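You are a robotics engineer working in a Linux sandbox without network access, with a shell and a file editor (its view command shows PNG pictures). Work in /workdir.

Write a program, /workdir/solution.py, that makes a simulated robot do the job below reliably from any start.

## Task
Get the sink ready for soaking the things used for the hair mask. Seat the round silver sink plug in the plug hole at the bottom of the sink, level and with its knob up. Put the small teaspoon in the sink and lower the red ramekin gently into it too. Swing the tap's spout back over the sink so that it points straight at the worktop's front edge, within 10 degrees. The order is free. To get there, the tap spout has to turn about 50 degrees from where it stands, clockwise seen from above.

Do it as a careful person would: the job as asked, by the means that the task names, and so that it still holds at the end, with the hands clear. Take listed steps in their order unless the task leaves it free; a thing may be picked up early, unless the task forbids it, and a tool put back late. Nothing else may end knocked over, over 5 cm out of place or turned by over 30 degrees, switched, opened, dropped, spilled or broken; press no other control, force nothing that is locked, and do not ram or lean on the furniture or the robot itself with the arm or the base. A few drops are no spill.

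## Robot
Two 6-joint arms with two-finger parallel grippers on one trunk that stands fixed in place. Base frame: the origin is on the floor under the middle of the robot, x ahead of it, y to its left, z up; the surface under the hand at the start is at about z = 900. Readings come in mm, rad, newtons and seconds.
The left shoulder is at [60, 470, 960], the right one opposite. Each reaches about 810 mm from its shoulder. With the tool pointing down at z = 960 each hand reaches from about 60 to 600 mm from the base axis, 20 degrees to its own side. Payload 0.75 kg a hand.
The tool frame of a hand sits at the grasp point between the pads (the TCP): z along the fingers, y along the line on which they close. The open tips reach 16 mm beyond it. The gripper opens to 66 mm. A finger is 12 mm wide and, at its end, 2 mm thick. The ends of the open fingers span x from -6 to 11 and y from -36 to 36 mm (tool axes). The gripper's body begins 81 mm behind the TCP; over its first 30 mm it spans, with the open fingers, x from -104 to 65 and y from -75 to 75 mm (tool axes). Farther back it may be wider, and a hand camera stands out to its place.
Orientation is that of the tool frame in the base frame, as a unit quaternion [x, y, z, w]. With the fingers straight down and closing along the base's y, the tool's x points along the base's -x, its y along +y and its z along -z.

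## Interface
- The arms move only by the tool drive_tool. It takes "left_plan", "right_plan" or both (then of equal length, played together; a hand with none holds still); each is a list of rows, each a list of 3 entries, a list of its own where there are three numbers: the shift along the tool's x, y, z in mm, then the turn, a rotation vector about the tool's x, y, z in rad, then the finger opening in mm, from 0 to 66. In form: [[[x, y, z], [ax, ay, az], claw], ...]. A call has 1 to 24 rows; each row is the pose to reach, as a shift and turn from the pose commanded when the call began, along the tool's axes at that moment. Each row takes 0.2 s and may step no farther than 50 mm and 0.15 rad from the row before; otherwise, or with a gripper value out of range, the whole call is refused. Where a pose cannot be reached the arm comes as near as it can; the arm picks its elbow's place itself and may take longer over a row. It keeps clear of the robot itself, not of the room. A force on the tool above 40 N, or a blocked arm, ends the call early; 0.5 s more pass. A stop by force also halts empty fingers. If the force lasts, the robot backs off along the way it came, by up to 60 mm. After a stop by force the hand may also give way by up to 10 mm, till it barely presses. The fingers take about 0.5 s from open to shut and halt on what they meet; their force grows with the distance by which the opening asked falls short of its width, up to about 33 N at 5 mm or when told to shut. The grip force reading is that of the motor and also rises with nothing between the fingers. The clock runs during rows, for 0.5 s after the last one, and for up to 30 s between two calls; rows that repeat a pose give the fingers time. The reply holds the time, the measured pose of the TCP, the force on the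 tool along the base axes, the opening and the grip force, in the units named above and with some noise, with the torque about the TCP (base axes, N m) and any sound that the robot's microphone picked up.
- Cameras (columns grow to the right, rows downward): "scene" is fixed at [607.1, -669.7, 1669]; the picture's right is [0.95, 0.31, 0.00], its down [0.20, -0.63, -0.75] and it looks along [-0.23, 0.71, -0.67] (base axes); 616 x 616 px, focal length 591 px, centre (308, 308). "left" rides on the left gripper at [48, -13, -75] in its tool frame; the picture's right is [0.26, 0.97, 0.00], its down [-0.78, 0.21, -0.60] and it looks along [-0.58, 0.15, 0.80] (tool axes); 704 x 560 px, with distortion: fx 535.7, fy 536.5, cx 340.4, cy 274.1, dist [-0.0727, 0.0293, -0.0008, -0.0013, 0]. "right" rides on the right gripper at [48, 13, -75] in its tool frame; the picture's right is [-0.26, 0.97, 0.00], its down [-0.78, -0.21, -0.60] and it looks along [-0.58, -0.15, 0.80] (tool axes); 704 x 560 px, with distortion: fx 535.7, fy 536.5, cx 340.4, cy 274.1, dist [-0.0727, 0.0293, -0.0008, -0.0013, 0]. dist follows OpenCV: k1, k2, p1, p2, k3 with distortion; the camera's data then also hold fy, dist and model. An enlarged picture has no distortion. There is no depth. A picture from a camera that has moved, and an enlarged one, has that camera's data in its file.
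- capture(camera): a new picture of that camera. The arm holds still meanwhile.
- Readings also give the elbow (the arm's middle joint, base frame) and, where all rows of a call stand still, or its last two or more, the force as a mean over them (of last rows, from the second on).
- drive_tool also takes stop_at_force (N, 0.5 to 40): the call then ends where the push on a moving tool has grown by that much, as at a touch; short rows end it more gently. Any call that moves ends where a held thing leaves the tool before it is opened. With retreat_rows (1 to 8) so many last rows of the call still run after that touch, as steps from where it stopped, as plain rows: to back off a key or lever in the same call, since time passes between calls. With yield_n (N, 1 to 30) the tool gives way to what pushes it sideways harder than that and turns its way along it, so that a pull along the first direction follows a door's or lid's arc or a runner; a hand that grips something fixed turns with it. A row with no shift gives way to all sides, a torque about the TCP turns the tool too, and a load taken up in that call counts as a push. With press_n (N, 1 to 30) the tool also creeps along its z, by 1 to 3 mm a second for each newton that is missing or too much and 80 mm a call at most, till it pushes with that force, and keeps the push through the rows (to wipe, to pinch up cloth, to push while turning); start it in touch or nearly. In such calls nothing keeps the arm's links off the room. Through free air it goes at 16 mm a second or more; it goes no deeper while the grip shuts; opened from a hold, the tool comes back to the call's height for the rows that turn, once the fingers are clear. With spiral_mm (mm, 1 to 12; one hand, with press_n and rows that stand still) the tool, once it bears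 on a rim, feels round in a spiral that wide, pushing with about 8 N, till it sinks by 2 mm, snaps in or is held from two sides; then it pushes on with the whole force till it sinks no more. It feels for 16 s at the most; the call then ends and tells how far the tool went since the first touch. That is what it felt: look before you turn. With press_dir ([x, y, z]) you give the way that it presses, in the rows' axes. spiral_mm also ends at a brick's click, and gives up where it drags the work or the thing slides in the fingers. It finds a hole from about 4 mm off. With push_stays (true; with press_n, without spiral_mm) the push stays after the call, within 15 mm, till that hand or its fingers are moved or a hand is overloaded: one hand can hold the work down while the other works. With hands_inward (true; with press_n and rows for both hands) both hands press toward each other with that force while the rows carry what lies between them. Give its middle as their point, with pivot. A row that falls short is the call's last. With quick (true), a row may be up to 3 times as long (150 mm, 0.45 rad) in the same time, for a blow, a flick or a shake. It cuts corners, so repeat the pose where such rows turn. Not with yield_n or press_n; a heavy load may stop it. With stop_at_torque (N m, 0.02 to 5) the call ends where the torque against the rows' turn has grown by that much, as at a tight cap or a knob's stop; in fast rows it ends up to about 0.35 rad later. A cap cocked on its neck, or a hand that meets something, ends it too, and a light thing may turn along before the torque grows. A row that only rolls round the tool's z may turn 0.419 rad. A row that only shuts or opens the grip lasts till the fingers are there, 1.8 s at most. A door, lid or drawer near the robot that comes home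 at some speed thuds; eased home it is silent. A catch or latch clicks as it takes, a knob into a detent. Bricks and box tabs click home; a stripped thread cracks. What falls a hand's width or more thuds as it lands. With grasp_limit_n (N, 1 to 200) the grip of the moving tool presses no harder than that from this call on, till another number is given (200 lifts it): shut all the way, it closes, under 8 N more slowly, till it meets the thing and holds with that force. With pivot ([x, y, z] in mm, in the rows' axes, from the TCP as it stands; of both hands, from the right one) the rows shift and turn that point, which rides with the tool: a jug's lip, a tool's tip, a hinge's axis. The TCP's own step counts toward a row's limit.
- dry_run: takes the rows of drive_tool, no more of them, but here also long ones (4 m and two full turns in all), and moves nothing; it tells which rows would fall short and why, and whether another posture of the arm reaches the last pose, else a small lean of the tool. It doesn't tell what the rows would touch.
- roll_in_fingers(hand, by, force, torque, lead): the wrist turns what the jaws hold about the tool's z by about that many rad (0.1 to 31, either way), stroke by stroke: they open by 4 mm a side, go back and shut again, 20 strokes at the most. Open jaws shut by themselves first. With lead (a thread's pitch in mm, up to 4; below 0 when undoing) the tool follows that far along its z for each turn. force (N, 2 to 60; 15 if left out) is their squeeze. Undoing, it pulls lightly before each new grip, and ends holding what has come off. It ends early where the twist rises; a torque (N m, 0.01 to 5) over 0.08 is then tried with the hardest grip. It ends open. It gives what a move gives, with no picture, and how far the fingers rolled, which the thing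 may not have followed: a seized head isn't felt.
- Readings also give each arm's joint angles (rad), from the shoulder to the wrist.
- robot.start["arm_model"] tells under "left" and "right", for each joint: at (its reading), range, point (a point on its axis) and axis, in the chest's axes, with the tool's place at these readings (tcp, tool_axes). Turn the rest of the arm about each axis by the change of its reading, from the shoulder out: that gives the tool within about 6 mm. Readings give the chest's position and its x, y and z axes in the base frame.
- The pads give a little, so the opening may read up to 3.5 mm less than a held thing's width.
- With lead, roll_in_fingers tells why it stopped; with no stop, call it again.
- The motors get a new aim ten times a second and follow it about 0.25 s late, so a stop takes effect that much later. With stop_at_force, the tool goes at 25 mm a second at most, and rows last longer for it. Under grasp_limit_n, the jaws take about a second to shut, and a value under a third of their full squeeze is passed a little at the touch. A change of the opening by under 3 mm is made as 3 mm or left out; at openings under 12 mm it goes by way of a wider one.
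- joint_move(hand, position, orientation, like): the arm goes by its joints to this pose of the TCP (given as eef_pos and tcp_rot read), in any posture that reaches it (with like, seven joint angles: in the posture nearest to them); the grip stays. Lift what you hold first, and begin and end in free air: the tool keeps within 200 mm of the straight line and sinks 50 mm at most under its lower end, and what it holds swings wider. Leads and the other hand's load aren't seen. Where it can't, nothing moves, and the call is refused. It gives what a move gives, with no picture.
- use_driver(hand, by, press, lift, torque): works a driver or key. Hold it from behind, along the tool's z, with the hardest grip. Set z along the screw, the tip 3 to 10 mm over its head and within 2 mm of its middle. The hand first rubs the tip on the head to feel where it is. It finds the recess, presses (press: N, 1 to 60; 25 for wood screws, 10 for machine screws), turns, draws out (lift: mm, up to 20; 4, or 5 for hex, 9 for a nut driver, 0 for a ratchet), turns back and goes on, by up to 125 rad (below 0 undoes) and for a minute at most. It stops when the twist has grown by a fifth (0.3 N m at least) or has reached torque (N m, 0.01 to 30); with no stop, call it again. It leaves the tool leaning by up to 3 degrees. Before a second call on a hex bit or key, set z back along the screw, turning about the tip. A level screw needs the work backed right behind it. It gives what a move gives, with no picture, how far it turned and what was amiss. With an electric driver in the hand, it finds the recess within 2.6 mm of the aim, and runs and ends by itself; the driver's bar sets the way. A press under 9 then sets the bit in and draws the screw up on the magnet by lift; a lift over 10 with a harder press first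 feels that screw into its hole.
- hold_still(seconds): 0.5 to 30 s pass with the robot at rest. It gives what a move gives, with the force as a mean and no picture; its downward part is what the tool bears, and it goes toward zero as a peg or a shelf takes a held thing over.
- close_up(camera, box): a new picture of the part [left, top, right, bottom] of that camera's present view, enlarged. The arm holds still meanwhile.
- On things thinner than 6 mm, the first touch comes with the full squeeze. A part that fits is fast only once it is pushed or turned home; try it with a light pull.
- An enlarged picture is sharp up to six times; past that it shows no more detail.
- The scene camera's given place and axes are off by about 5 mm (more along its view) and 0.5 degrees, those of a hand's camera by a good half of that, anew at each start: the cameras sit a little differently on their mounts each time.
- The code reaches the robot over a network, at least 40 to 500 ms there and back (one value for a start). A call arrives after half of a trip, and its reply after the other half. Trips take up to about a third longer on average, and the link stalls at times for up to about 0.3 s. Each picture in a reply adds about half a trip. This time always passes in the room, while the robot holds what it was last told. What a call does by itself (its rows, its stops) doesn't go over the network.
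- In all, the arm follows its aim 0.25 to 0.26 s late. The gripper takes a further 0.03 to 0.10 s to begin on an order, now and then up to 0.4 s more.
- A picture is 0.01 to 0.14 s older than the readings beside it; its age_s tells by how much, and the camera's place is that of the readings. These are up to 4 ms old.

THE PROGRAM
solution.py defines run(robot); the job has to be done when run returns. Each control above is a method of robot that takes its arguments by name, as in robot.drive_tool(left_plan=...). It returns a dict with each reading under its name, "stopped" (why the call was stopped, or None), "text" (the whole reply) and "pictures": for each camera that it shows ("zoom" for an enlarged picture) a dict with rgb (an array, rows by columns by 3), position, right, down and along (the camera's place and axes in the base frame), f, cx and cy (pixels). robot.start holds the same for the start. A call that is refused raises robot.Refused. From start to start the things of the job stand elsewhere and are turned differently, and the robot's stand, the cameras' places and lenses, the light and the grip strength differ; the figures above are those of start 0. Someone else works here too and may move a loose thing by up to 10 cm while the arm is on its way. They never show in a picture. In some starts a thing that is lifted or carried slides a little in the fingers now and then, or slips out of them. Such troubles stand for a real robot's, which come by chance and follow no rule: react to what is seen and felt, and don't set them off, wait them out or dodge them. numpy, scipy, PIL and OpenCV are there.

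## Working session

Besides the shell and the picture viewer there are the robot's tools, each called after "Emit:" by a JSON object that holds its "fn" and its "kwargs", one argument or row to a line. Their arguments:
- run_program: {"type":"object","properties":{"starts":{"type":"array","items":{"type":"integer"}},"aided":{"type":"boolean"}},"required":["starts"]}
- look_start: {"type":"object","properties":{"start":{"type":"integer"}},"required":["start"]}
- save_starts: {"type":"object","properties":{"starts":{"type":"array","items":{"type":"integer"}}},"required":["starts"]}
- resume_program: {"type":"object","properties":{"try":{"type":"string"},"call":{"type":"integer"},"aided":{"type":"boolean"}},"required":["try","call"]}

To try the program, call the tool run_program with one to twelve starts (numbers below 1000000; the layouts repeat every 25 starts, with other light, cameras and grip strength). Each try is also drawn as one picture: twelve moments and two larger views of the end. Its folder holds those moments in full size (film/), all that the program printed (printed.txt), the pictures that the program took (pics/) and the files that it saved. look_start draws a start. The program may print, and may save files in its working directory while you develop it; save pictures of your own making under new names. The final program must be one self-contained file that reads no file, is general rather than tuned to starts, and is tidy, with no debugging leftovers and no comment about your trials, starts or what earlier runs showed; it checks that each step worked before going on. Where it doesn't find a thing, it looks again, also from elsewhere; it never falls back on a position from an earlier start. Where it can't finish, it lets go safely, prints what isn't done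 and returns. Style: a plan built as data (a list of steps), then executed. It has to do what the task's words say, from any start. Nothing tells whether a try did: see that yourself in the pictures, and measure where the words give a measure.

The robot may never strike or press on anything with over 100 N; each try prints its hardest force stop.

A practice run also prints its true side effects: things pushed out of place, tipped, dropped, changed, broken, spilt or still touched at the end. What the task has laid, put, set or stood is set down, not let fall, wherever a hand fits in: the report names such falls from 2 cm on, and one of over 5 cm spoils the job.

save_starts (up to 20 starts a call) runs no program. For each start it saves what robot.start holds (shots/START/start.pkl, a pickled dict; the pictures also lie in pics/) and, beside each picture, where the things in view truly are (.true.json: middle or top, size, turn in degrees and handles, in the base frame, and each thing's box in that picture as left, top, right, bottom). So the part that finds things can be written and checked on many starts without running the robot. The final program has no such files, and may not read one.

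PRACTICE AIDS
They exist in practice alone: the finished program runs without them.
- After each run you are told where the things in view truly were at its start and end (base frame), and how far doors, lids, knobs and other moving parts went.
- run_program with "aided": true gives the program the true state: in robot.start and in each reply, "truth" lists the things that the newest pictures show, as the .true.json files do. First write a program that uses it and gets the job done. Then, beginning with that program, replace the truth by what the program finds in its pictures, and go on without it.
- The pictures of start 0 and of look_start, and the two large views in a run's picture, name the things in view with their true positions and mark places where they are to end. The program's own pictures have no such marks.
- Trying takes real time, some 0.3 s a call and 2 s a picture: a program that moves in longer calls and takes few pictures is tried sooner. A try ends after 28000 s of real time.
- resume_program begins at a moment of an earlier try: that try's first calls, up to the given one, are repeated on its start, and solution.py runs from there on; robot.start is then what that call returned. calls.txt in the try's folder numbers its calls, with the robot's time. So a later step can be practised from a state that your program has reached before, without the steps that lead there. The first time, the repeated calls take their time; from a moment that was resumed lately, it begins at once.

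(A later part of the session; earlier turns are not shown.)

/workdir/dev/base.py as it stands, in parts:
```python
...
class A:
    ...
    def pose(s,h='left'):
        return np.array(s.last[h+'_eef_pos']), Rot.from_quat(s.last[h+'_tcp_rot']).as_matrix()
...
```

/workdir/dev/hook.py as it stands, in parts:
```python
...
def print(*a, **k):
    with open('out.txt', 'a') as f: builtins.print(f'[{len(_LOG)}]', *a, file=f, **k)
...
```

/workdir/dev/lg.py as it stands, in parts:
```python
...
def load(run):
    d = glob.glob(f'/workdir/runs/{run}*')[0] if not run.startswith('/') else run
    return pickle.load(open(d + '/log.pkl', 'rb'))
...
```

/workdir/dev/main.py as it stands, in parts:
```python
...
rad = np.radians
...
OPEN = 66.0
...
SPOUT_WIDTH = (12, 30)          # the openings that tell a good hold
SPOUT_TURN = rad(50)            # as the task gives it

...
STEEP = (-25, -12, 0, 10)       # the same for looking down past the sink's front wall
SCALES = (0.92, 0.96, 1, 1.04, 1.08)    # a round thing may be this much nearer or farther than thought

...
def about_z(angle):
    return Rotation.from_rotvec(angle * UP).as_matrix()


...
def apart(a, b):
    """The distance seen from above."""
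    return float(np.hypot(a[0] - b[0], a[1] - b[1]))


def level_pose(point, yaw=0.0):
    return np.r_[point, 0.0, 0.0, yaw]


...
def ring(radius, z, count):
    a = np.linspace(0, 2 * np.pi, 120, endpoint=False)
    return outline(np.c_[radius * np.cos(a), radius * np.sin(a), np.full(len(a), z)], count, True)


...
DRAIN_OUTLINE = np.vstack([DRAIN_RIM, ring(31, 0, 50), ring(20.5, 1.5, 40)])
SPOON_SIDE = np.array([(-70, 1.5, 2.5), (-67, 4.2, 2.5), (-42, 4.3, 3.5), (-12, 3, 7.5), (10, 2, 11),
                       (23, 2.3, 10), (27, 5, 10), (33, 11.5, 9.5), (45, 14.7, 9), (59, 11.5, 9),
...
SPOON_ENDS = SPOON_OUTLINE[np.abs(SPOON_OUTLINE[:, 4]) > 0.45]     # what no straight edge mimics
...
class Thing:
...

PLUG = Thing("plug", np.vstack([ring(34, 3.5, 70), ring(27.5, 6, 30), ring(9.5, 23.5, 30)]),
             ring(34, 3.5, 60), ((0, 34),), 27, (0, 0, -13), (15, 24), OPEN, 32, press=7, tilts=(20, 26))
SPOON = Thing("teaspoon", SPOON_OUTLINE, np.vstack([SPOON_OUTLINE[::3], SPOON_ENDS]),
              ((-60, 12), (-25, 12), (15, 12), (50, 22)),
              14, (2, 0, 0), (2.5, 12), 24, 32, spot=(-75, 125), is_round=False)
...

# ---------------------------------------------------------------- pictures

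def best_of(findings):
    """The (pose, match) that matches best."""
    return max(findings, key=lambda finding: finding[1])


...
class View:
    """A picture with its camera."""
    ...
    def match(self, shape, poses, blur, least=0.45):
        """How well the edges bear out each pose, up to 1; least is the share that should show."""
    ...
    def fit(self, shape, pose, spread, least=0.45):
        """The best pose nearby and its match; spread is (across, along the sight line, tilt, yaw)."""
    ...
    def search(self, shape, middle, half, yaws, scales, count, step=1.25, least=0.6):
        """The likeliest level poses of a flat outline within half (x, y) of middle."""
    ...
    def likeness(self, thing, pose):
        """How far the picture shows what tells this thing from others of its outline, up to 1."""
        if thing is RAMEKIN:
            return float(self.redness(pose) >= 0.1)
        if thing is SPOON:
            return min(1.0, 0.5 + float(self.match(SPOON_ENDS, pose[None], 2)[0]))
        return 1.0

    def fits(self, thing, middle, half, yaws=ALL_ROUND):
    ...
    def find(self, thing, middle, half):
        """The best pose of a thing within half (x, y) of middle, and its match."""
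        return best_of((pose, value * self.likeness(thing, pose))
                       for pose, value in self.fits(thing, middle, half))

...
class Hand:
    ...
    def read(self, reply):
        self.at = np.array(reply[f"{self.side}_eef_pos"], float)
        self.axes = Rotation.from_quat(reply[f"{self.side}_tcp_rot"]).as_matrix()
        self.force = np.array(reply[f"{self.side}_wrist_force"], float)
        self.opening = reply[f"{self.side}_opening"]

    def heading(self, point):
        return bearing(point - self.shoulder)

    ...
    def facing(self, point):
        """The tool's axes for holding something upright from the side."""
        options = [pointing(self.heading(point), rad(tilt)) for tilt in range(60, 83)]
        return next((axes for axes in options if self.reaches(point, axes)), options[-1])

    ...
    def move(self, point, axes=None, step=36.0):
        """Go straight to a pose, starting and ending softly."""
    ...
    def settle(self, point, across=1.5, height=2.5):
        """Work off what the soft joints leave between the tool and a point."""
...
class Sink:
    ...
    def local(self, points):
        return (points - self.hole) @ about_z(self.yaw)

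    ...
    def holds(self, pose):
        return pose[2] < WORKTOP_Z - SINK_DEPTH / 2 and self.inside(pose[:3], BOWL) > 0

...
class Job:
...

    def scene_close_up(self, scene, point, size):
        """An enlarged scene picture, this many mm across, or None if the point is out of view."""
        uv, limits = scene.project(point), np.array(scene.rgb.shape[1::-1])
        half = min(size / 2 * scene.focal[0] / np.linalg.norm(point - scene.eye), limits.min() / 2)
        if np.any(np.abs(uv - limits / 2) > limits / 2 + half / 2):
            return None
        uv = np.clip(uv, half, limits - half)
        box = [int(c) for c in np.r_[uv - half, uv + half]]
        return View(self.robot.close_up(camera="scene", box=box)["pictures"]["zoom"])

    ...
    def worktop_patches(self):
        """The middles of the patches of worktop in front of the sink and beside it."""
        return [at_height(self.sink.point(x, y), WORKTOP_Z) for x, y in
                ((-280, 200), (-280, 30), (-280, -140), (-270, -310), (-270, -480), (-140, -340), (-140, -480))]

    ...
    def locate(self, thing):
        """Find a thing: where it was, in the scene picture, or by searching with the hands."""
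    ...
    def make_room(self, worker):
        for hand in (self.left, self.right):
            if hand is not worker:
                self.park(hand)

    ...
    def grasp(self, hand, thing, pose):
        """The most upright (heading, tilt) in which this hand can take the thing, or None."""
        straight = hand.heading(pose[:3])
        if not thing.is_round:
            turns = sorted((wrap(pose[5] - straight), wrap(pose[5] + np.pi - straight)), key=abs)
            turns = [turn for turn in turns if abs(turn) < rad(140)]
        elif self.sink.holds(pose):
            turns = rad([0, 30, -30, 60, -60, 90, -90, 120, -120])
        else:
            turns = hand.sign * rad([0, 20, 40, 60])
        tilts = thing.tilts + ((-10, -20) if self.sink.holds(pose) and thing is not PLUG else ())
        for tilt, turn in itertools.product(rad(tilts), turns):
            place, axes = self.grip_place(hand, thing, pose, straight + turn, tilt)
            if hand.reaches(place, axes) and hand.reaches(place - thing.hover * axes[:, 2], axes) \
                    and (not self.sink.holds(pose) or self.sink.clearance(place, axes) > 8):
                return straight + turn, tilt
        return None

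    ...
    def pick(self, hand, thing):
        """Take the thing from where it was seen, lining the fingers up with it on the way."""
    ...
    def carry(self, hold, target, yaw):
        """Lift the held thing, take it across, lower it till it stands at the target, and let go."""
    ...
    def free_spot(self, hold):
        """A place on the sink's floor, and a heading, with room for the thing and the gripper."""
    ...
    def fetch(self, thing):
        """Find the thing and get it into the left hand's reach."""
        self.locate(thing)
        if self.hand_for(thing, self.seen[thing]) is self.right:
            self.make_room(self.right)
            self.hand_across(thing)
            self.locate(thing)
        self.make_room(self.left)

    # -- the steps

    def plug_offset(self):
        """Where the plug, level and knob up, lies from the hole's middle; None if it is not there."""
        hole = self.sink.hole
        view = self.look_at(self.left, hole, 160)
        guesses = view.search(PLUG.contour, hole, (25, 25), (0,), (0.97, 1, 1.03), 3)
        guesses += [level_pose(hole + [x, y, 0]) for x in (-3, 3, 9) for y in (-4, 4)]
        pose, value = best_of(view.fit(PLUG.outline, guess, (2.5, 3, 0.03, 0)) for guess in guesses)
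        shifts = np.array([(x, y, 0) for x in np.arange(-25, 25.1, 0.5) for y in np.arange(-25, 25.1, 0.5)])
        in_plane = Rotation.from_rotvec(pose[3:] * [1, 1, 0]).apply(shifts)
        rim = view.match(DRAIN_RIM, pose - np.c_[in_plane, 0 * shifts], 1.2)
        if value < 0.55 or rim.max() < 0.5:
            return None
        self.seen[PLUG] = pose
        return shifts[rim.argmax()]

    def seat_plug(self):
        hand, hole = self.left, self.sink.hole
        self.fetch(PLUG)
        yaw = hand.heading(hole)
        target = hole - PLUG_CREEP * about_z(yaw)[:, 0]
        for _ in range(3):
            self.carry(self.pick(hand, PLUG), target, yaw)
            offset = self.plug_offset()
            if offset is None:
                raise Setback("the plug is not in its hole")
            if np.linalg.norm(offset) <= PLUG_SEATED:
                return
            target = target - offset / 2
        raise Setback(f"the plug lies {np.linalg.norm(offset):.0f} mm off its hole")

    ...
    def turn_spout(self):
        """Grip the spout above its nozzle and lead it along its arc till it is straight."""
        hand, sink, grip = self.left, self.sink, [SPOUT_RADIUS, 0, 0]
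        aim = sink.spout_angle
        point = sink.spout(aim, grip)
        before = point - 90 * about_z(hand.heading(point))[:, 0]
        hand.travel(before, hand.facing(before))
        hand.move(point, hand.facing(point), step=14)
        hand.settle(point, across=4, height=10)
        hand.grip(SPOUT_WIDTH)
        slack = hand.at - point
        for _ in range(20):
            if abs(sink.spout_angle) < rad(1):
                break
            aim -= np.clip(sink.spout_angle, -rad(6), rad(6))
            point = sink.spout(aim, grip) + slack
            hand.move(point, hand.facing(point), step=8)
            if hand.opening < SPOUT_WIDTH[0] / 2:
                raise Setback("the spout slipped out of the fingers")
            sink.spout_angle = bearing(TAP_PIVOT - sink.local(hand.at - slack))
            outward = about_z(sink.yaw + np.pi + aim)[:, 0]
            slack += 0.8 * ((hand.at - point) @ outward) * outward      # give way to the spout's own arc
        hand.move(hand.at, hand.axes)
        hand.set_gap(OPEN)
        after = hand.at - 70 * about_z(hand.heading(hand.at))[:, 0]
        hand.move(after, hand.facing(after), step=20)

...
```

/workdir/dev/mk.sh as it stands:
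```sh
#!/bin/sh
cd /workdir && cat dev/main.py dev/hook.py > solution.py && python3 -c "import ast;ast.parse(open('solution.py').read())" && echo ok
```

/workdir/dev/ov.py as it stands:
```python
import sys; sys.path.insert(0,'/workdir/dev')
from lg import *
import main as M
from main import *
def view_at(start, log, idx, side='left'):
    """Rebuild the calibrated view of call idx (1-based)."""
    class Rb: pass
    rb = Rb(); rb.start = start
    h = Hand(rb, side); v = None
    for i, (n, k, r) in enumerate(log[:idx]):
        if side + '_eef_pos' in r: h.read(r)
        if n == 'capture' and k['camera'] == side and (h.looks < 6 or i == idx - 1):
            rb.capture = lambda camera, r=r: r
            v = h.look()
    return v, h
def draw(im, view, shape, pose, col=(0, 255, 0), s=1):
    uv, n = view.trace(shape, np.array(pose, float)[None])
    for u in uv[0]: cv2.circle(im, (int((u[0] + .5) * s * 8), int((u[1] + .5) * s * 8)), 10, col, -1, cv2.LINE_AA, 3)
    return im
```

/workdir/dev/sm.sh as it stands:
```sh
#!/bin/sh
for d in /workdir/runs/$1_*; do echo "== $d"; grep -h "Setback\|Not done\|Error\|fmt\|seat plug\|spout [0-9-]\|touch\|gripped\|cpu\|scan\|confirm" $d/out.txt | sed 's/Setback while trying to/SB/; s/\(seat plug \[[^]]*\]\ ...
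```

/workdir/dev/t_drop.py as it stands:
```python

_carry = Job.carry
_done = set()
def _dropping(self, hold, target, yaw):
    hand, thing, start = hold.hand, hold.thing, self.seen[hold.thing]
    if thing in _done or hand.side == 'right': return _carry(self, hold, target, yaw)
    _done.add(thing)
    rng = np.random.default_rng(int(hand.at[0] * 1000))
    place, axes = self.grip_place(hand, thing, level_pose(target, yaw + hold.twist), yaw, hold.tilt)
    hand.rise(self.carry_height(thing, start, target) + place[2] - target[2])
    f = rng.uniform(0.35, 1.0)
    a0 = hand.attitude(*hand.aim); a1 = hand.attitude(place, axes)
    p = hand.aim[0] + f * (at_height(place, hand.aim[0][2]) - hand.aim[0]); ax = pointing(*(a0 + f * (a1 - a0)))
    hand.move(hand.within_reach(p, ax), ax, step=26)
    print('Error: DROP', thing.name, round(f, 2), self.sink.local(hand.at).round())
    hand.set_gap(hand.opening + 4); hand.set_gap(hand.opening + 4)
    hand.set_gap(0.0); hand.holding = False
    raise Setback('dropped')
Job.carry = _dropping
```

```bash
cd /workdir; dev/mk.sh; dev/sm.sh 021
```

```text
ok
== /workdir/runs/021_start1
[22] c plug 0.87;[30] g plug 19.6 y 1 t 20;[33] Error: DROP plug 0.48 [-164.  -67.  246.];[36] SB seat the plug in the plug hole: dropped;[41] c plug 0.87;[41] SB seat the plug in the plug hole: the plug is out of reach;[45] c plug 0.87;[45] SB seat the plug in the plug hole: the plug is out of reach;[49] c plug 0.88;[49] SB seat the plug in the plug hole: the plug is out of reach;[53] c plug 0.86;[53] SB seat the plug in the plug hole: the plug is out of reach;[57] c plug 0.88;[57] SB seat the plug in the plug hole: the plug is out of reach;[62] c sp 0.85;[82] tch -0.8 op 24.1;[83] g sp 5.1 y 85 t 0;[86] Error: DROP sp 0.87 [-100.  109.  227.];[89]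 SB put the sp in the sink: dropped;[94] c sp 0.79;[123] tch -0.6 op 24.1;[124] g sp 4.8 y 12 t 0;[147] tch -1.2 op 4.8;[155] c sp 0.80;[158] c ram 0.98;[164] g ram 5.1 y 16 t 20;[166] Error: DROP ram 0.54 [-146. -206.  224.];[169] SB lower the ram into the sink: dropped;[174] c ram 0.97;[180] g ram 4.4 y 36 t 7;[201] tch 0.1 op 4.2;[209] c ram 0.99;[213] seat plug [-5. -3.  0.];[215] c plug 0.62;[232] SB see that the plug is still seated: the fingers shut to 0.0 mm;[236] seat plug [-5. -3.  0.];[238] c plug 0.65;[259] SB see that the plug is still seated: the fingers shut to 0.0 mm;[264] spout 48.7 0.90;[281] spout 1.0 0.88;[282] Not done: seat the plug in the plug hole;[282] Not done: see that the plug is still seated;[282] cpu 21;
== /workdir/runs/021_start12
[22] c plug 0.82;[34] g plug 19.0 y -0 t 20;[37] Error: DROP plug 0.43 [-179.  -80.  248.];[40] SB seat the plug in the plug hole: dropped;[45] c plug 0.84;[56] g plug 19.7 y -60 t 20;[79] tch 1.0 op 19.4;[85] seat plug [-1. -2.  0.];[88] c sp 0.84;[107] tch 0.7 op 24.0;[108] g sp 5.0 y 66 t 0;[110] Error: DROP sp 0.52 [-177.  118.  225.];[113] SB put the sp in the sink: dropped;[118] c sp 0.81;[136] tch 9.5 op 23.8;[137] g sp 4.8 y 118 t 20;[156] tch 7.5 op 4.8;[165] c sp 0.74;[168] c ram 0.99;[170] SB lower the ram into the sink: the red ramekin is not where it was;[174] c ram 0.97;[181] g ram 5.5 y 16 t 14;[184] Error: DROP ram 0.68 [-132. -168.  236.];[187] SB lower the ram into the sink: dropped;[193] c ram 0.00;[196] scan ram [406.25 169.14 699.64  -0.    -0.    -0.  ] 0.00;[198] scan ram [522.48 447.12 701.72  -0.04  -0.04   0.  ] 0.90;[201] c ram 0.91;[209] g ram 5.3 y -62 t 0;[238] tch 0.8 op 4.6;[246] c ram 0.99;[250] seat plug [-1.  -2.5  0. ];[253] spout 47.5 0.85;[271] spout 3.2 0.84;[272] cpu 19;
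== /workdir/runs/021_start4
[22] c plug 0.84;[30] g plug 19.1 y -1 t 20;[33] Error: DROP plug 0.86 [-49.  -5. 251.];[36] SB seat the plug in the plug hole: dropped;[41] c plug 0.83;[52] g plug 19.5 y -1 t 20;[76] tch 1.8 op 19.5;[82] seat plug [-2. -1.  0.];[85] c sp 0.85;[103] tch 1.2 op 23.8;[104] g sp 5.1 y -59 t 0;[107] Error: DROP sp 0.79 [-120.  115.  230.];[110] SB put the sp in the sink: dropped;[115] c sp 0.84;[134] tch 8.8 op 24.2;[135] g sp 5.5 y 5 t 0;[159] tch 3.4 op 5.5;[167] c sp 0.81;[170] c ram 0.99;[176] g ram 5.1 y -5 t 0;[179] Error: DROP ram 0.83 [-119.  -95.  252.];[182] SB lower the ram into the sink: dropped;[188] c ram 0.99;[194] g ram 5.1 y -4 t 0;[221] tch -0.6 op 4.7;[227] c ram 0.85;[231] seat plug [-2. -1.  0.];[234] spout 47.9 0.87;[246] SB swing the spout straight: the spout slipped out of the fingers;[251] spout 12.8 0.85;[262] spout -0.7 0.85;[263] cpu 18;
== /workdir/runs/021_start8
[22] c plug 0.84;[32] g plug 19.6 y 1 t 20;[35] Error: DROP plug 0.6 [-128.  -53.  243.];[38] SB seat the plug in the plug hole: dropped;[44] c plug 0.92;[60] g plug 19.0 y -89 t 20;[83] tch -0.5 op 19.0;[89] seat plug [2. 0. 0.];[92] c sp 0.83;[117] tch -0.1 op 24.5;[118] g sp 5.3 y -69 t 0;[121] Error: DROP sp 0.8 [-120.   73.  226.];[124] SB put the sp in the sink: dropped;[129] c sp 0.85;[147] tch 0.3 op 24.0;[148] g sp 5.3 y 4 t 0;[176] tch -3.5 op 5.3;[184] c sp 0.86;[187] c ram 0.97;[197] g ram 5.6 y -4 t 20;[200] Error: DROP ram 0.91 [ -86. -102.  229.];[203] SB lower the ram into the sink: dropped;[209] c ram 1.00;[223] g ram 4.9 y -4 t 0;[248] tch 2.6 op 4.9;[256] c ram 0.99;[260] seat plug [1.5 0.  0. ];[263] spout 51.5 0.87;[280] spout -2.8 0.84;[281] cpu 18;
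```

```bash
cd /workdir
cat > /tmp/p3.py <<'E'
import sys; sys.path.insert(0,'/workdir/dev')
from ov import *
import re
O=PLUG.outline; parts={'rim':O[:70],'mid':O[70:100],'knob':O[100:]}
def rep(tag,v,pose,val): print(tag,pose[:3].round(),f'{val:.2f}',' '.join(f'{k} {v.match(p,pose[None],2)[0]:.2f}' for k,p in parts.items()),flush=True)
for d in sorted(glob.glob('/workdir/runs/019_*')+glob.glob('/workdir/runs/021_*')+glob.glob('/workdir/runs/018_start2*')):
    start,log=load(d); txt=open(d+'/out.txt').read()
    m=re.findall(r'\[(\d+)\] hole \[([-0-9. ]+)\]',txt)[-1]; hole=np.array(m[1].split(),float)[:3]
    caps=[i+1 for i,(n,k,r) in enumerate(log[:int(m[0])]) if n=='capture' and k['camera']=='left']
    v,h=view_at(start,log,caps[1])
    g=v.search(PLUG.contour,hole,(25,25),(0,),(0.97,1,1.03),3)+[level_pose(hole+[x,y,0]) for x in (-3,3,9) for y in (-4,4)]
    rep(d[-11:]+' EMPTY',v,*best_of(v.fit(O,q,(2.5,3,0.03,0)) for q in g))
    for m in list(re.finditer(r'\[(\d+)\] (confirm plug|seat plug).*?\[([-0-9. ]{30,})\]',txt))[:3]:
        v,h=view_at(start,log,int(m[1]))
        rep(d[-11:]+' '+m[2][:4],v,*v.fit(O,np.array(m[3].split(),float),(0.5,0.5,0.01,0)))
E
python3 /tmp/p3.py; python3 dev/lg.py 021_start4 235 247 | cut -c1-150
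```

```text
018_start20 EMPTY [564. 285. 740.] 0.62 rim 0.68 mid 0.95 knob 0.14
018_start20 conf [266.  55. 902.] 0.84 rim 0.90 mid 0.70 knob 0.86
018_start20 seat [575. 275. 732.] 0.88 rim 0.94 mid 0.77 knob 0.88
018_start20 seat [575. 274. 732.] 0.90 rim 0.95 mid 0.81 knob 0.87
018_start21 EMPTY [560. 282. 737.] 0.58 rim 0.65 mid 0.87 knob 0.13
018_start21 conf [281. 183. 896.] 0.85 rim 0.96 mid 0.63 knob 0.82
018_start21 seat [576. 283. 730.] 0.87 rim 0.95 mid 0.79 knob 0.78
018_start21 seat [575. 283. 730.] 0.89 rim 0.95 mid 0.76 knob 0.87
018_start22 EMPTY [560. 279. 736.] 0.57 rim 0.61 mid 0.91 knob 0.11
018_start22 conf [285. 265. 897.] 0.83 rim 0.92 mid 0.76 knob 0.68
018_start22 seat [576. 279. 729.] 0.88 rim 0.94 mid 0.77 knob 0.83
018_start22 seat [576. 280. 728.] 0.87 rim 0.91 mid 0.77 knob 0.85
018_start23 EMPTY [560. 281. 737.] 0.58 rim 0.61 mid 0.95 knob 0.14
018_start23 conf [267. 120. 897.] 0.81 rim 0.90 mid 0.62 knob 0.80
018_start23 seat [575. 277. 730.] 0.87 rim 0.93 mid 0.76 knob 0.85
018_start23 seat [575. 277. 730.] 0.86 rim 0.93 mid 0.72 knob 0.87
018_start24 EMPTY [583. 276. 718.] 0.60 rim 0.90 mid 0.37 knob 0.12
018_start24 conf [272. 135. 896.] 0.84 rim 0.92 mid 0.70 knob 0.78
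018_start24 seat [575. 283. 729.] 0.89 rim 0.92 mid 0.83 knob 0.88
018_start24 seat [575. 283. 729.] 0.90 rim 0.94 mid 0.83 knob 0.90
019_start11 EMPTY [562. 290. 738.] 0.57 rim 0.61 mid 0.90 knob 0.12
019_start11 conf [269. 230. 899.] 0.81 rim 0.91 mid 0.65 knob 0.75
019_start11 seat [574. 280. 730.] 0.84 rim 0.93 mid 0.68 knob 0.80
019_start11 seat [573. 279. 730.] 0.86 rim 0.92 mid 0.73 knob 0.88
019_start13 EMPTY [572. 224. 732.] 0.56 rim 0.82 mid 0.39 knob 0.14
019_start13 conf [268. 187. 902.] 0.86 rim 0.94 mid 0.73 knob 0.81
019_start13 seat [578. 226. 730.] 0.91 rim 0.94 mid 0.84 knob 0.92
019_start13 seat [578. 225. 730.] 0.92 rim 0.93 mid 0.85 knob 0.94
019_start17 EMPTY [578. 231. 733.] 0.55 rim 0.73 mid 0.50 knob 0.18
019_start17 conf [266.  38. 899.] 0.84 rim 0.90 mid 0.71 knob 0.81
019_start17 seat [578. 230. 730.] 0.90 rim 0.96 mid 0.78 knob 0.86
019_start17 seat [578. 230. 730.] 0.90 rim 0.95 mid 0.81 knob 0.88
019_start20 EMPTY [564. 285. 740.] 0.62 rim 0.67 mid 0.94 knob 0.18
019_start20 conf [266.  55. 902.] 0.85 rim 0.93 mid 0.69 knob 0.82
019_start20 seat [573. 273. 730.] 0.88 rim 0.94 mid 0.77 knob 0.87
019_start20 seat [573. 273. 731.] 0.90 rim 0.95 mid 0.80 knob 0.89
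/021_start1 EMPTY [562. 278. 740.] 0.64 rim 0.70 mid 0.90 knob 0.21
/021_start1 conf [276. 146. 900.] 0.87 rim 0.93 mid 0.75 knob 0.84
/021_start1 conf [414. 211. 728.] 0.87 rim 0.92 mid 0.71 knob 0.93
/021_start1 conf [414. 211. 728.] 0.87 rim 0.92 mid 0.70 knob 0.93
021_start12 EMPTY [579. 326. 717.] 0.56 rim 0.82 mid 0.38 knob 0.12
021_start12 conf [272. 183. 896.] 0.82 rim 0.91 mid 0.70 knob 0.72
021_start12 conf [454. 242. 728.] 0.85 rim 0.85 mid 0.76 knob 0.91
021_start12 seat [571. 328. 730.] 0.87 rim 0.96 mid 0.78 knob 0.74
/021_start4 EMPTY [559. 236. 734.] 0.57 rim 0.57 mid 0.97 knob 0.16
/021_start4 conf [269. 180. 896.] 0.84 rim 0.93 mid 0.68 knob 0.76
/021_start4 conf [474. 174. 725.] 0.83 rim 0.96 mid 0.50 knob 0.91
/021_start4 seat [571. 230. 729.] 0.90 rim 0.96 mid 0.78 knob 0.87
/021_start8 EMPTY [615. 327. 743.] 0.69 rim 0.78 mid 0.96 knob 0.19
/021_start8 conf [335. 199. 900.] 0.84 rim 0.92 mid 0.78 knob 0.73
/021_start8 conf [504. 280. 723.] 0.92 rim 0.94 mid 0.81 knob 0.98
/021_start8 seat [630. 329. 731.] 0.89 rim 0.93 mid 0.82 knob 0.85
235 l 8 d [139.2 -61.6 -36.1] g 66 | at [ 572.9  140.6 1134.2] y-33 t59 F [-16   9  -6] op 65.9 
236 l 10 d [ 74.6 -48.2  14.5] g 66 | at [ 651.    90.  1133.2] y-33 t69 F [-23  14  -9] op 65.9 
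237 l 3 d [0. 0. 0.] g 0 | at [ 652.4   91.4 1133.5] y-33 t69 F [-1  1  4] op 23.0 
238 l 4 d [-14.4  14.5  -1.3] g 0 | at [ 640.5  102.2 1134.5] y-33 t64 F [ 18 -12  11] op 22.6 
239 l 4 d [-12.9  15.1   0.8] g 0 | at [ 627.2  116.1 1135.2] y-32 t61 F [14 -8  9] op 22.6 
240 l 4 d [-11.7  16.1  -0. ] g 0 | at [ 614.8  131.2 1135.2] y-32 t60 F [ 20 -12  15] op 22.6 
241 l 4 d [-10.5  16.9  -0. ] g 0 | at [ 603.4  147.7 1135. ] y-31 t60 F [ 17 -11  13] op 22.2 
242 l 4 d [-9.  17.7  0. ] g 0 | at [ 594.2  164.6 1134.9] y-30 t60 F [ 14 -11  13] op 21.8 
243 l 4 d [-7.1 18.6  0. ] g 0 | at [ 586.7  181.3 1134.9] y-29 t60 F [ 13 -10  12] op 21.4 
244 l 4 d [-5.3 19.2  0.1] g 0 | at [ 579.3  199.9 1134.5] y-28 t60 F [  9 -10   9] op 18.7 
245 l 4 d [-4.1 19.5  0.1] g 0 | at [ 581.3  206.9 1131. ] y-27 t60 F [-7  2 -5] op 0.0 stopped in row 1 (left hand): the held thing left the tool; th
246 l 1 d [-4.  21.6  2.8] g 0 | at [ 580.4  226.1 1121.5] y-25 t59 F [ 16 -10   6] op 0.0 
247 l 3 d [0. 0. 0.] g 20 | at [ 580.4  227.1 1121.5] y-25 t59 F [16 -9  5] op 19.9 
```

```bash
cd /workdir; cat > /tmp/p4.py <<'E'
import sys; sys.path.insert(0,'/workdir/dev')
from lg import *
import re
for d in sorted(sum((glob.glob(f'/workdir/runs/{r}_*') for r in sys.argv[1:]),[])):
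    start,log=load(d); txt=open(d+'/out.txt').read()
    hole=np.array(re.findall(r'hole \[([-0-9. ]+)\]',txt)[-1].split(),float)[:3]
    piv=hole[:2]+[205,0]
    rows=[r for n,k,r in log if 'left_plan' in k and k['left_plan'][-1][2]==0 and r['left_eef_pos'][2]>1090]
    rad_=[np.hypot(*(np.array(r['left_eef_pos'][:2])-piv)) for r in rows]
    print(d[-11:],f"z{rows[0]['left_eef_pos'][2]:.0f} r0 {rad_[0]:.0f}",np.round(np.array(rad_[1:])-rad_[0]).astype(int),'op',rows[0]['left_opening'],rows[-1]['left_opening'])
E
python3 /tmp/p4.py 017 018 019 021
```

```text
017_start10 z1137 r0 192 [  0  -1  -2  -3  -5  -6  -7  -9 -10 -10] op 22.3 18.8
017_start11 z1132 r0 186 [ 1  0 -1 -2 -3 -4 -4 -5 -5 -5] op 21.8 20.4
017_start12 z1134 r0 190 [ 1  2  4  6  8 10 11 13 15 15] op 22.8 20.4
017_start14 z1130 r0 190 [-1 -1 -1 -2 -3 -5 -7 -8 -9 -9] op 23.4 20.0
017_start15 z1130 r0 191 [ 1  1  3  4  5  7  9 10 10 10] op 22.6 22.9
017_start16 z1136 r0 188 [  0  -1  -2  -3  -4  -5  -7  -9 -10 -10] op 22.1 18.2
/017_start8 z1137 r0 196 [ -2  -4  -6  -8 -10 -12 -14 -16 -19 -19] op 19.4 17.2
/017_start9 z1134 r0 191 [ 0 -1 -1 -2 -3 -5 -6 -7 -8 -8] op 22.8 18.9
018_start13 z1142 r0 190 [ 1  1  0 -1 -2 -4 -5 -7 -8 -8 -8] op 19.5 18.2
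018_start17 z1135 r0 192 [  0  -1  -2  -3  -5  -7  -9 -11 -12 -12] op 19.8 18.1
018_start19 z1135 r0 188 [1 2 2 3 3 4 5 5 6 6] op 23.0 22.7
018_start20 z1146 r0 186 [ 1  1 -1 -2 -2 -3 -3 -4 -5 -5] op 20.2 18.6
018_start21 z1133 r0 192 [0 1 2 3 4 5 7 8 8 8] op 22.6 22.6
018_start22 z1134 r0 193 [ 0  1  2  3  5  7  8 10 11 12] op 23.5 22.8
018_start23 z1134 r0 191 [ 0  1  2  3  5  6  8 10 10 10] op 22.8 22.8
018_start24 z1135 r0 190 [0 0 1 3 4 5 7 8 8 8] op 22.8 22.8
018_start36 z1134 r0 187 [ 1 -1 -2 -3 -4 -5 -6 -6 -7 -7] op 22.3 20.5
018_start39 z1133 r0 189 [  0  -1  -2  -3  -5  -7  -9 -10 -12 -12] op 23.0 19.4
019_start11 z1134 r0 187 [ 0 -1 -2 -3 -4 -5 -6 -7 -7 -7] op 22.6 20.7
019_start13 z1138 r0 190 [  1   0  -1  -2  -4  -5  -7 -10 -11 -11] op 19.5 17.6
019_start17 z1135 r0 192 [ -1  -1  -2  -3  -5  -7  -9 -10 -12 -12] op 19.9 18.4
019_start20 z1138 r0 186 [ 1  0 -1 -2 -3 -3 -5 -6 -7 -7 -7] op 20.0 18.2
/021_start1 z1138 r0 192 [ 0  1  2  3  5  7  8 10 10 10] op 22.6 22.6
021_start12 z1133 r0 190 [ 1  3  4  6  9 11 13 15 18 21 21] op 22.8 0.0
/021_start4 z1134 r0 189 [ 1  2  4  6  8 10 13 10 10  4  5  7  8  8] op 23.0 22.6
/021_start8 z1138 r0 195 [ -2  -5  -8 -11 -13 -16 -19 -21 -23 -23] op 18.0 15.6
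```

```bash
cd /workdir; python3 dev/lg.py 021_start4 121 137 | cut -c1-120; grep -h "near\|hole \[" runs/021_start4/out.txt | sed -n '1p;9,13p' | cut -c1-100;  python3 dev/lg.py 021_start12 128 139 | cut -c1-120; cat > /tmp/ed.py <<'E'
s=open('/workdir/dev/main.py').read()
def rep(a,b,n=1):
    global s
    assert s.count(a)==n,(s.count(a),a)
    s=s.replace(a,b)
rep('''SPOON_SIDE = ''','''PLUG_RIM, PLUG_KNOB = ring(34, 3.5, 70), ring(9.5, 23.5, 30)
SPOON_SIDE = ''')
rep('''PLUG = Thing("plug", np.vstack([ring(34, 3.5, 70), ring(27.5, 6, 30), ring(9.5, 23.5, 30)]),
             ring(34, 3.5, 60), ((0, 34),), 27, (0, 0, -13), (15, 24), OPEN, 32, press=7, tilts=(20, 26))''',
'''PLUG = Thing("plug", np.vstack([PLUG_RIM, ring(27.5, 6, 30), PLUG_KNOB]), PLUG_RIM,
             ((0, 34),), 27, (0, 0, -13), (15, 24), OPEN, 32, press=7, tilts=(20, 26), spot=(-90, 0))''')
rep('''        if thing is SPOON:
            return min(1.0, 0.5 + float(self.match(SPOON_ENDS, pose[None], 2)[0]))
        return 1.0
''','''        marks = SPOON_ENDS if thing is SPOON else PLUG_KNOB
        return min(1.0, 0.5 + float(self.match(marks, pose[None], 2)[0]))
''')
rep('''        if value < 0.55 or rim.max() < 0.5:''','''        if value * view.likeness(PLUG, pose) < 0.6 or rim.max() < 0.5:''')
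rep('''((-10, -20) if self.sink.holds(pose) and thing is not PLUG else ())''','''(OFF_THE_WALL if self.sink.holds(pose) else ())''')
rep('''SCALES = (''','''OFF_THE_WALL = (0, -10, -20, -30)   # further tilts for taking a thing that lies near that wall
SCALES = (''')
rep('''        self.make_room(self.left)

    # -- the steps''','''        self.make_room(self.left)

    def take_plug(self):
        """Take the plug at a tilt that reaches the hole; one near a wall is moved to the open floor first."""
        hold = self.pick(self.left, PLUG)
        if hold.tilt < rad(PLUG.tilts[0]):
            self.carry(hold, *self.free_spot(hold))
            self.locate(PLUG)
            hold = self.pick(self.left, PLUG)
        return hold

    # -- the steps''')
rep('''self.carry(self.pick(hand, PLUG), target, yaw)''','''self.carry(self.take_plug(), target, yaw)''')
rep('''        hand.move(point, hand.facing(point), step=14)
        hand.settle(point, across=4, height=10)
''','''        deep = point + SPOUT_DEPTH * about_z(hand.heading(point))[:, 0]
        hand.move(deep, hand.facing(deep), step=14)
        hand.settle(deep, across=4, height=10)
''')
rep('''SPOUT_TURN = ''','''SPOUT_DEPTH = 6.0               # held this far behind the TCP, since it rolls along the pads as it turns
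SPOUT_TURN = ''')
open('/workdir/dev/main.py','w').write(s)
E
python3 /tmp/ed.py; cat > /tmp/p5.py <<'E'
import sys; sys.path.insert(0,'/workdir/dev')
from ov import *
import re
for d in sorted(glob.glob('/workdir/runs/01[78]_*')):
    start,log=load(d); txt=open(d+'/out.txt').read()
    hole=np.array(re.findall(r'hole \[([-0-9. ]+)\] 0',txt)[2].split(),float)[:3]
    class J: pass
    j=J(); j.sink=Sink(hole,0.0)
    out=[]
    for patch,r in zip(Job.worktop_patches(j),[r for n,k,r in log[:22] if n=='close_up']):
        v=View(r['pictures']['zoom']); out.append(v.find(PLUG,patch,(85,95)))
    out.sort(key=lambda o:-o[1]); b=out[0]
    print(d[-7:],f'{b[1]:.2f}',j.sink.local(b[0][:3]).round()[:2],round(max(o[1] for o in out if apart(o[0],b[0])>50),2),end='; ',flush=True)
E
python3 /tmp/p5.py
```

```text
121 capture {'camera': 'left'}
122 l 3 d [0. 0. 0.] g 24 | at [475.8 357.  776. ] y-10 t0 F [-7  2  5] op 24.2 
123 l 1 d [ 0.1 -0.2 -4. ] g 24 | at [476.2 357.  772.3] y-10 t0 F [-10   3   5] op 24.2 
124 l 1 d [-0.1 -0.2 -4. ] g 24 | at [476.4 356.7 769. ] y-10 t0 F [-9  3  5] op 24.2 
125 l 1 d [-0.2  0.  -4. ] g 24 | at [476.8 356.5 765. ] y-10 t0 F [-9  2  5] op 24.2 
126 l 1 d [-0.5  0.1 -4. ] g 24 | at [477.2 356.5 761.2] y-10 t0 F [-6  2  6] op 24.2 
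127 l 1 d [-0.7  0.1 -4. ] g 24 | at [477.9 356.2 757.5] y-10 t0 F [-1  1  6] op 24.2 
128 l 1 d [-1.1  0.3 -4. ] g 24 | at [478.5 356.1 755.3] y-10 t0 F [ 1 -2  5] op 24.2 
129 l 1 d [-1.5  0.3 -4. ] g 24 | at [477.8 356.5 751.2] y-10 t0 F [ 4 -1  6] op 24.2 
130 l 1 d [ 0.  0. -2.] g 24 | at [476.5 356.7 749.2] y-10 t0 F [ 3 -2  6] op 24.2 
131 l 1 d [ 0.  0. -2.] g 24 | at [476.  356.8 747.1] y-10 t0 F [1 0 8] op 24.6 
132 l 1 d [ 0.  0. -2.] g 24 | at [476.  356.8 747.1] y-10 t0 F [-1  0 13] op 24.6 
133 l 1 d [ 0.  0. -2.] g 24 | at [476.1 356.9 747. ] y-10 t0 F [ 1 -1 17] op 24.6 
134 l 1 d [2.5 0.4 8.4] g 24 | at [475.5 357.1 747.1] y-10 t0 F [-13   3   3] op 24.2 
135 l 3 d [0. 0. 0.] g 0 | at [476.4 357.9 747.1] y-10 t0 F [ 5 -2  4] op 5.5 
136 l 5 d [ 1.  -0.5 42.4] g 0 | at [471.9 359.2 774.4] y-10 t1 F [ 10  -3 -11] op 5.5 
137 l 2 d [ 0.5 -0.2 15.1] g 0 | at [469.7 359.9 789. ] y-10 t2 F [  2  -1 -11] op 5.5 
[10] hole [574.01 231.58 727.05] True yaw 0.007
[90] near teaspoon [264.35 413.01 898.25   0.02   0.     1.82]
[117] near teaspoon [464.9  358.07 726.03  -0.04   0.02   2.96]
[119] near teaspoon [468.43 357.68 722.78  -0.01   0.02   2.96]
[121] near teaspoon [470.11 357.73 721.79   0.     0.03   2.96]
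[172] near red ramekin [275.18   9.94 899.51  -0.02   0.02   0.  ]
128 l 1 d [-2.4  5.  -4. ] g 24 | at [446.1 463.9 767.6] y-242 t20 F [ 3 -2  4] op 23.8 
129 l 1 d [-3.3  2.8 -4. ] g 24 | at [443.2 466.5 763.8] y-242 t20 F [ 4 -2  5] op 23.8 
130 l 1 d [-1.6  1.2 -4. ] g 24 | at [441.3 467.9 759.7] y-242 t20 F [ 4 -2  6] op 23.8 
131 l 1 d [-0.4  0.4 -4. ] g 24 | at [441.3 468.9 754.9] y-242 t20 F [ 4 -1  5] op 23.8 
132 l 1 d [ 0.  0. -2.] g 24 | at [440.9 468.8 752.9] y-242 t20 F [ 4 -2  5] op 23.8 
133 l 1 d [ 0.  0. -2.] g 24 | at [440.  469.1 751.3] y-242 t20 F [-2 -1  7] op 23.8 
134 l 1 d [ 0.  0. -2.] g 24 | at [440.2 469.1 751.2] y-242 t20 F [-5 -1 12] op 24.0 
135 l 1 d [ 0.  0. -2.] g 24 | at [440.3 469.2 751.1] y-242 t20 F [-2 -2 15] op 24.2 
136 l 1 d [ 3.  -0.1  7.3] g 24 | at [440.2 469.  751.1] y-242 t20 F [-11   0   5] op 23.8 
137 l 3 d [0. 0. 0.] g 0 | at [440.1 469.4 751.2] y-242 t20 F [-11   1   3] op 4.8 
138 l 3 d [ 0.8 -0.2 27.2] g 0 | at [435.6 470.2 766.7] y-242 t21 F [  3  -1 -10] op 4.8 
139 l 2 d [ 0.3 -0.1 11.8] g 0 | at [435.7 470.6 778.2] y-242 t21 F [ 2  0 -8] op 4.8 
start10 0.82 [-309. -224.] 0.33; start11 0.77 [-314.  -48.] 0.4; start12 0.83 [-295. -156.] 0.28; start14 0.87 [-294. -102.] 0.24; start15 0.80 [-299. -197.] 0.28; start16 0.84 [-303. -137.] 0.35; _start8 0.75 [-293. -109.] 0.32; _start9 0.83 [-318. -203.] 0.38; start13 0.82 [-309.  -30.] 0.2; start17 0.73 [-323. -178.] 0.38; start19 0.68 [-291. -179.] 0.25; start20 0.83 [-304. -216.] 0.39; start21 0.82 [-284.  -95.] 0.4; start22 0.87 [-298.  -22.] 0.28; start23 0.82 [-304. -148.] 0.3; start24 0.83 [-309. -148.] 0.32; start36 0.81 [-313.  -57.] 0.43; start39 0.70 [-288. -111.] 0.28; 
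```

```bash
cd /workdir; (cat dev/main.py dev/hook.py; sed 's/^_done = set()/_done = {SPOON, RAMEKIN}/; s/rng.uniform(0.35, 1.0)/rng.uniform(0.44, 0.52)/' dev/t_drop.py) > solution.py; python3 -c "import ast;ast.parse(open('solution.py').read())"
```

```text
(no output)
```

Emit:
{"fn": "run_program", "kwargs": {
  "starts": [1,3,22]
}}

```text
start 1: the program ran to its end; ended at 301 s after 195 calls; force stops 0; side effects: none; picture: runs/022_start1/film.png
truly, at the start (base frame, mm): plug middle [271.0, 147.0, 913.0], turned -42.0 degrees; kitchen sink plug hole top [575.0, 278.0, 730.0], turned -90.0 degrees; teaspoon middle [286.0, 443.0, 907.0], turned -98.0 degrees; sink bowl middle [547.0, 278.0, 742.0], turned -90.0 degrees; ramekin middle [305.0, -96.0, 923.0], turned 157.0 degrees; tap spout middle [730.0, 218.0, 1172.0], turned to 50.0 degrees (shut 0.0, open 60.0); dish brush middle [420.0, 625.0, 920.0], turned 2.0 degrees; ramekin middle [550.0, -375.0, 923.0], turned -90.0 degrees; silicone spatula middle [518.0, -590.0, 906.0], turned -87.0 degrees; kitchen scale tare button middle [523.0, -281.0, 919.0], slid to -0.0 (shut 0.0, open 2.0); egg bowl middle [675.0, -490.0, 934.0], turned -90.0 degrees; egg middle [680.0, -469.0, 927.0], turned 84.0 degrees; egg middle [680.0, -510.0, 928.0], turned -83.0 degrees; sponge middle [650.0, 615.0, 916.0]
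truly, at the end (base frame, mm): plug middle [575.0, 279.0, 744.0], turned 93.0 degrees; kitchen sink plug hole top [575.0, 278.0, 730.0], turned -90.0 degrees; teaspoon middle [497.0, 370.0, 737.0], turned -173.0 degrees; sink bowl middle [547.0, 278.0, 742.0], turned -90.0 degrees; ramekin middle [485.0, 164.0, 753.0], turned -180.0 degrees; tap spout middle [702.0, 279.0, 1172.0], turned to -0.9 degrees (shut 0.0, open 60.0); dish brush middle [420.0, 625.0, 920.0], turned 2.0 degrees; ramekin middle [550.0, -375.0, 923.0], turned -90.0 degrees; silicone spatula middle [518.0, -590.0, 906.0], turned -87.0 degrees; kitchen scale tare button middle [523.0, -281.0, 919.0], slid to -0.0 (shut 0.0, open 2.0); egg bowl middle [675.0, -490.0, 934.0], turned -90.0 degrees; egg middle [680.0, -469.0, 927.0], turned 84.0 degrees; egg middle [680.0, -510.0, 928.0], turned -83.0 degrees
truly, parts that move: tap spout turns from 0 (shut) to 60 (open) degrees: 50 at the start, -0.9 to 50 on the way, -0.9 at the end; kitchen scale tare button slides from 0 (shut) to 2 (open) mm: -0 at the start, -0 to -0 on the way, -0 at the end; tap lever turns from 0 (shut) to 40 (open) degrees: 0 at the start, 0 to 0 on the way, 0 at the end; kettle lid turns from 0 (shut) to 82 (open) degrees: -0 at the start, -0 to -0 on the way, -0 at the end; kettle switch turns from 0 (shut) to 14 (open) degrees: 0 at the start, 0 to 0 on the way, 0 at the end

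start 3: the program ran to its end; ended at 351 s after 268 calls; force stops 0; side effects: none; picture: runs/022_start3/film.png
truly, at the start (base frame, mm): plug middle [314.0, 142.0, 913.0], turned -96.0 degrees; kitchen sink plug hole top [625.0, 328.0, 730.0], turned -90.0 degrees; teaspoon middle [327.0, 303.0, 907.0], turned 111.0 degrees; sink bowl middle [597.0, 328.0, 742.0], turned -90.0 degrees; ramekin middle [410.0, -19.0, 923.0], turned 149.0 degrees; tap spout middle [780.0, 268.0, 1172.0], turned to 50.0 degrees (shut 0.0, open 60.0); dish brush middle [470.0, 675.0, 920.0], turned 2.0 degrees; silicone spatula middle [568.0, -540.0, 906.0], turned -87.0 degrees; ramekin middle [600.0, -325.0, 923.0], turned -90.0 degrees
truly, at the end (base frame, mm): plug middle [626.0, 330.0, 745.0], turned 17.0 degrees; kitchen sink plug hole top [625.0, 328.0, 730.0], turned -90.0 degrees; teaspoon middle [548.0, 421.0, 737.0], turned -178.0 degrees; sink bowl middle [597.0, 328.0, 742.0], turned -90.0 degrees; ramekin middle [537.0, 217.0, 753.0], turned 163.0 degrees; tap spout middle [752.0, 330.0, 1172.0], turned to -1.7 degrees (shut 0.0, open 60.0); silicone spatula middle [568.0, -540.0, 906.0], turned -87.0 degrees; ramekin middle [600.0, -325.0, 923.0], turned -90.0 degrees; kitchen scale tare button middle [573.0, -231.0, 919.0], slid to -0.0 (shut 0.0, open 2.0)
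truly, parts that move: tap spout turns from 0 (shut) to 60 (open) degrees: 50 at the start, -1.7 to 50.2 on the way, -1.7 at the end; tap lever turns from 0 (shut) to 40 (open) degrees: 0 at the start, 0 to 0 on the way, 0 at the end; kitchen scale tare button slides from 0 (shut) to 2 (open) mm: -0 at the start, -0 to -0 on the way, -0 at the end; right kitchen unit sink cupboard door turns from 0 (shut) to 94 (open) degrees: 0 at the start, 0 to 0 on the way, 0 at the end; left kitchen unit sink cupboard door turns from 0 (shut) to 94 (open) degrees: 0 at the start, 0 to 0 on the way, 0 at the end; top left kitchen unit drawer slides from 0 (shut) to 475 (open) mm: 0 at the start, 0 to 0 on the way, 0 at the end; kettle lid turns from 0 (shut) to 82 (open) degrees: -0 at the start, -0 to -0 on the way, -0 at the end; kettle switch turns from 0 (shut) to 14 (open) degrees: 0 at the start, 0 to 0 on the way, 0 at the end

start 22: the program ran to its end; ended at 279 s after 233 calls; force stops 0; side effects: none; picture: runs/022_start22/film.png
truly, at the start (base frame, mm): plug middle [277.0, 256.0, 913.0], turned -179.0 degrees; kitchen sink plug hole top [575.0, 278.0, 730.0], turned -90.0 degrees; teaspoon middle [278.0, 392.0, 907.0], turned -50.0 degrees; sink bowl middle [547.0, 278.0, 742.0], turned -90.0 degrees; ramekin middle [350.0, -57.0, 923.0], turned -169.0 degrees; tap spout middle [730.0, 218.0, 1172.0], turned to 50.0 degrees (shut 0.0, open 60.0); dish brush middle [420.0, 625.0, 920.0], turned 2.0 degrees; ramekin middle [550.0, -375.0, 923.0], turned -90.0 degrees; silicone spatula middle [518.0, -590.0, 906.0], turned -87.0 degrees; kitchen scale tare button middle [523.0, -281.0, 919.0], slid to -0.0 (shut 0.0, open 2.0); egg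 bowl middle [675.0, -490.0, 934.0], turned -90.0 degrees; egg middle [680.0, -469.0, 927.0], turned 84.0 degrees; egg middle [680.0, -510.0, 928.0], turned -83.0 degrees
truly, at the end (base frame, mm): plug middle [574.0, 276.0, 744.0], turned -76.0 degrees; kitchen sink plug hole top [575.0, 278.0, 730.0], turned -90.0 degrees; teaspoon middle [485.0, 370.0, 737.0], turned 9.0 degrees; sink bowl middle [547.0, 278.0, 742.0], turned -90.0 degrees; ramekin middle [491.0, 156.0, 753.0], turned -161.0 degrees; tap spout middle [702.0, 278.0, 1172.0], turned to 0.1 degrees (shut 0.0, open 60.0); dish brush middle [420.0, 625.0, 920.0], turned 2.0 degrees; ramekin middle [550.0, -375.0, 923.0], turned -90.0 degrees; silicone spatula middle [518.0, -590.0, 906.0], turned -87.0 degrees; kitchen scale tare button middle [523.0, -281.0, 919.0], slid to -0.0 (shut 0.0, open 2.0); egg bowl middle [675.0, -490.0, 934.0], turned -90.0 degrees; egg middle [680.0, -469.0, 927.0], turned 84.0 degrees; egg middle [680.0, -510.0, 928.0], turned -83.0 degrees
truly, parts that move: tap spout turns from 0 (shut) to 60 (open) degrees: 50 at the start, 0.1 to 50 on the way, 0.1 at the end; kitchen scale tare button slides from 0 (shut) to 2 (open) mm: -0 at the start, -0 to -0 on the way, -0 at the end; tap lever turns from 0 (shut) to 40 (open) degrees: 0 at the start, 0 to 0 on the way, 0 at the end
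```

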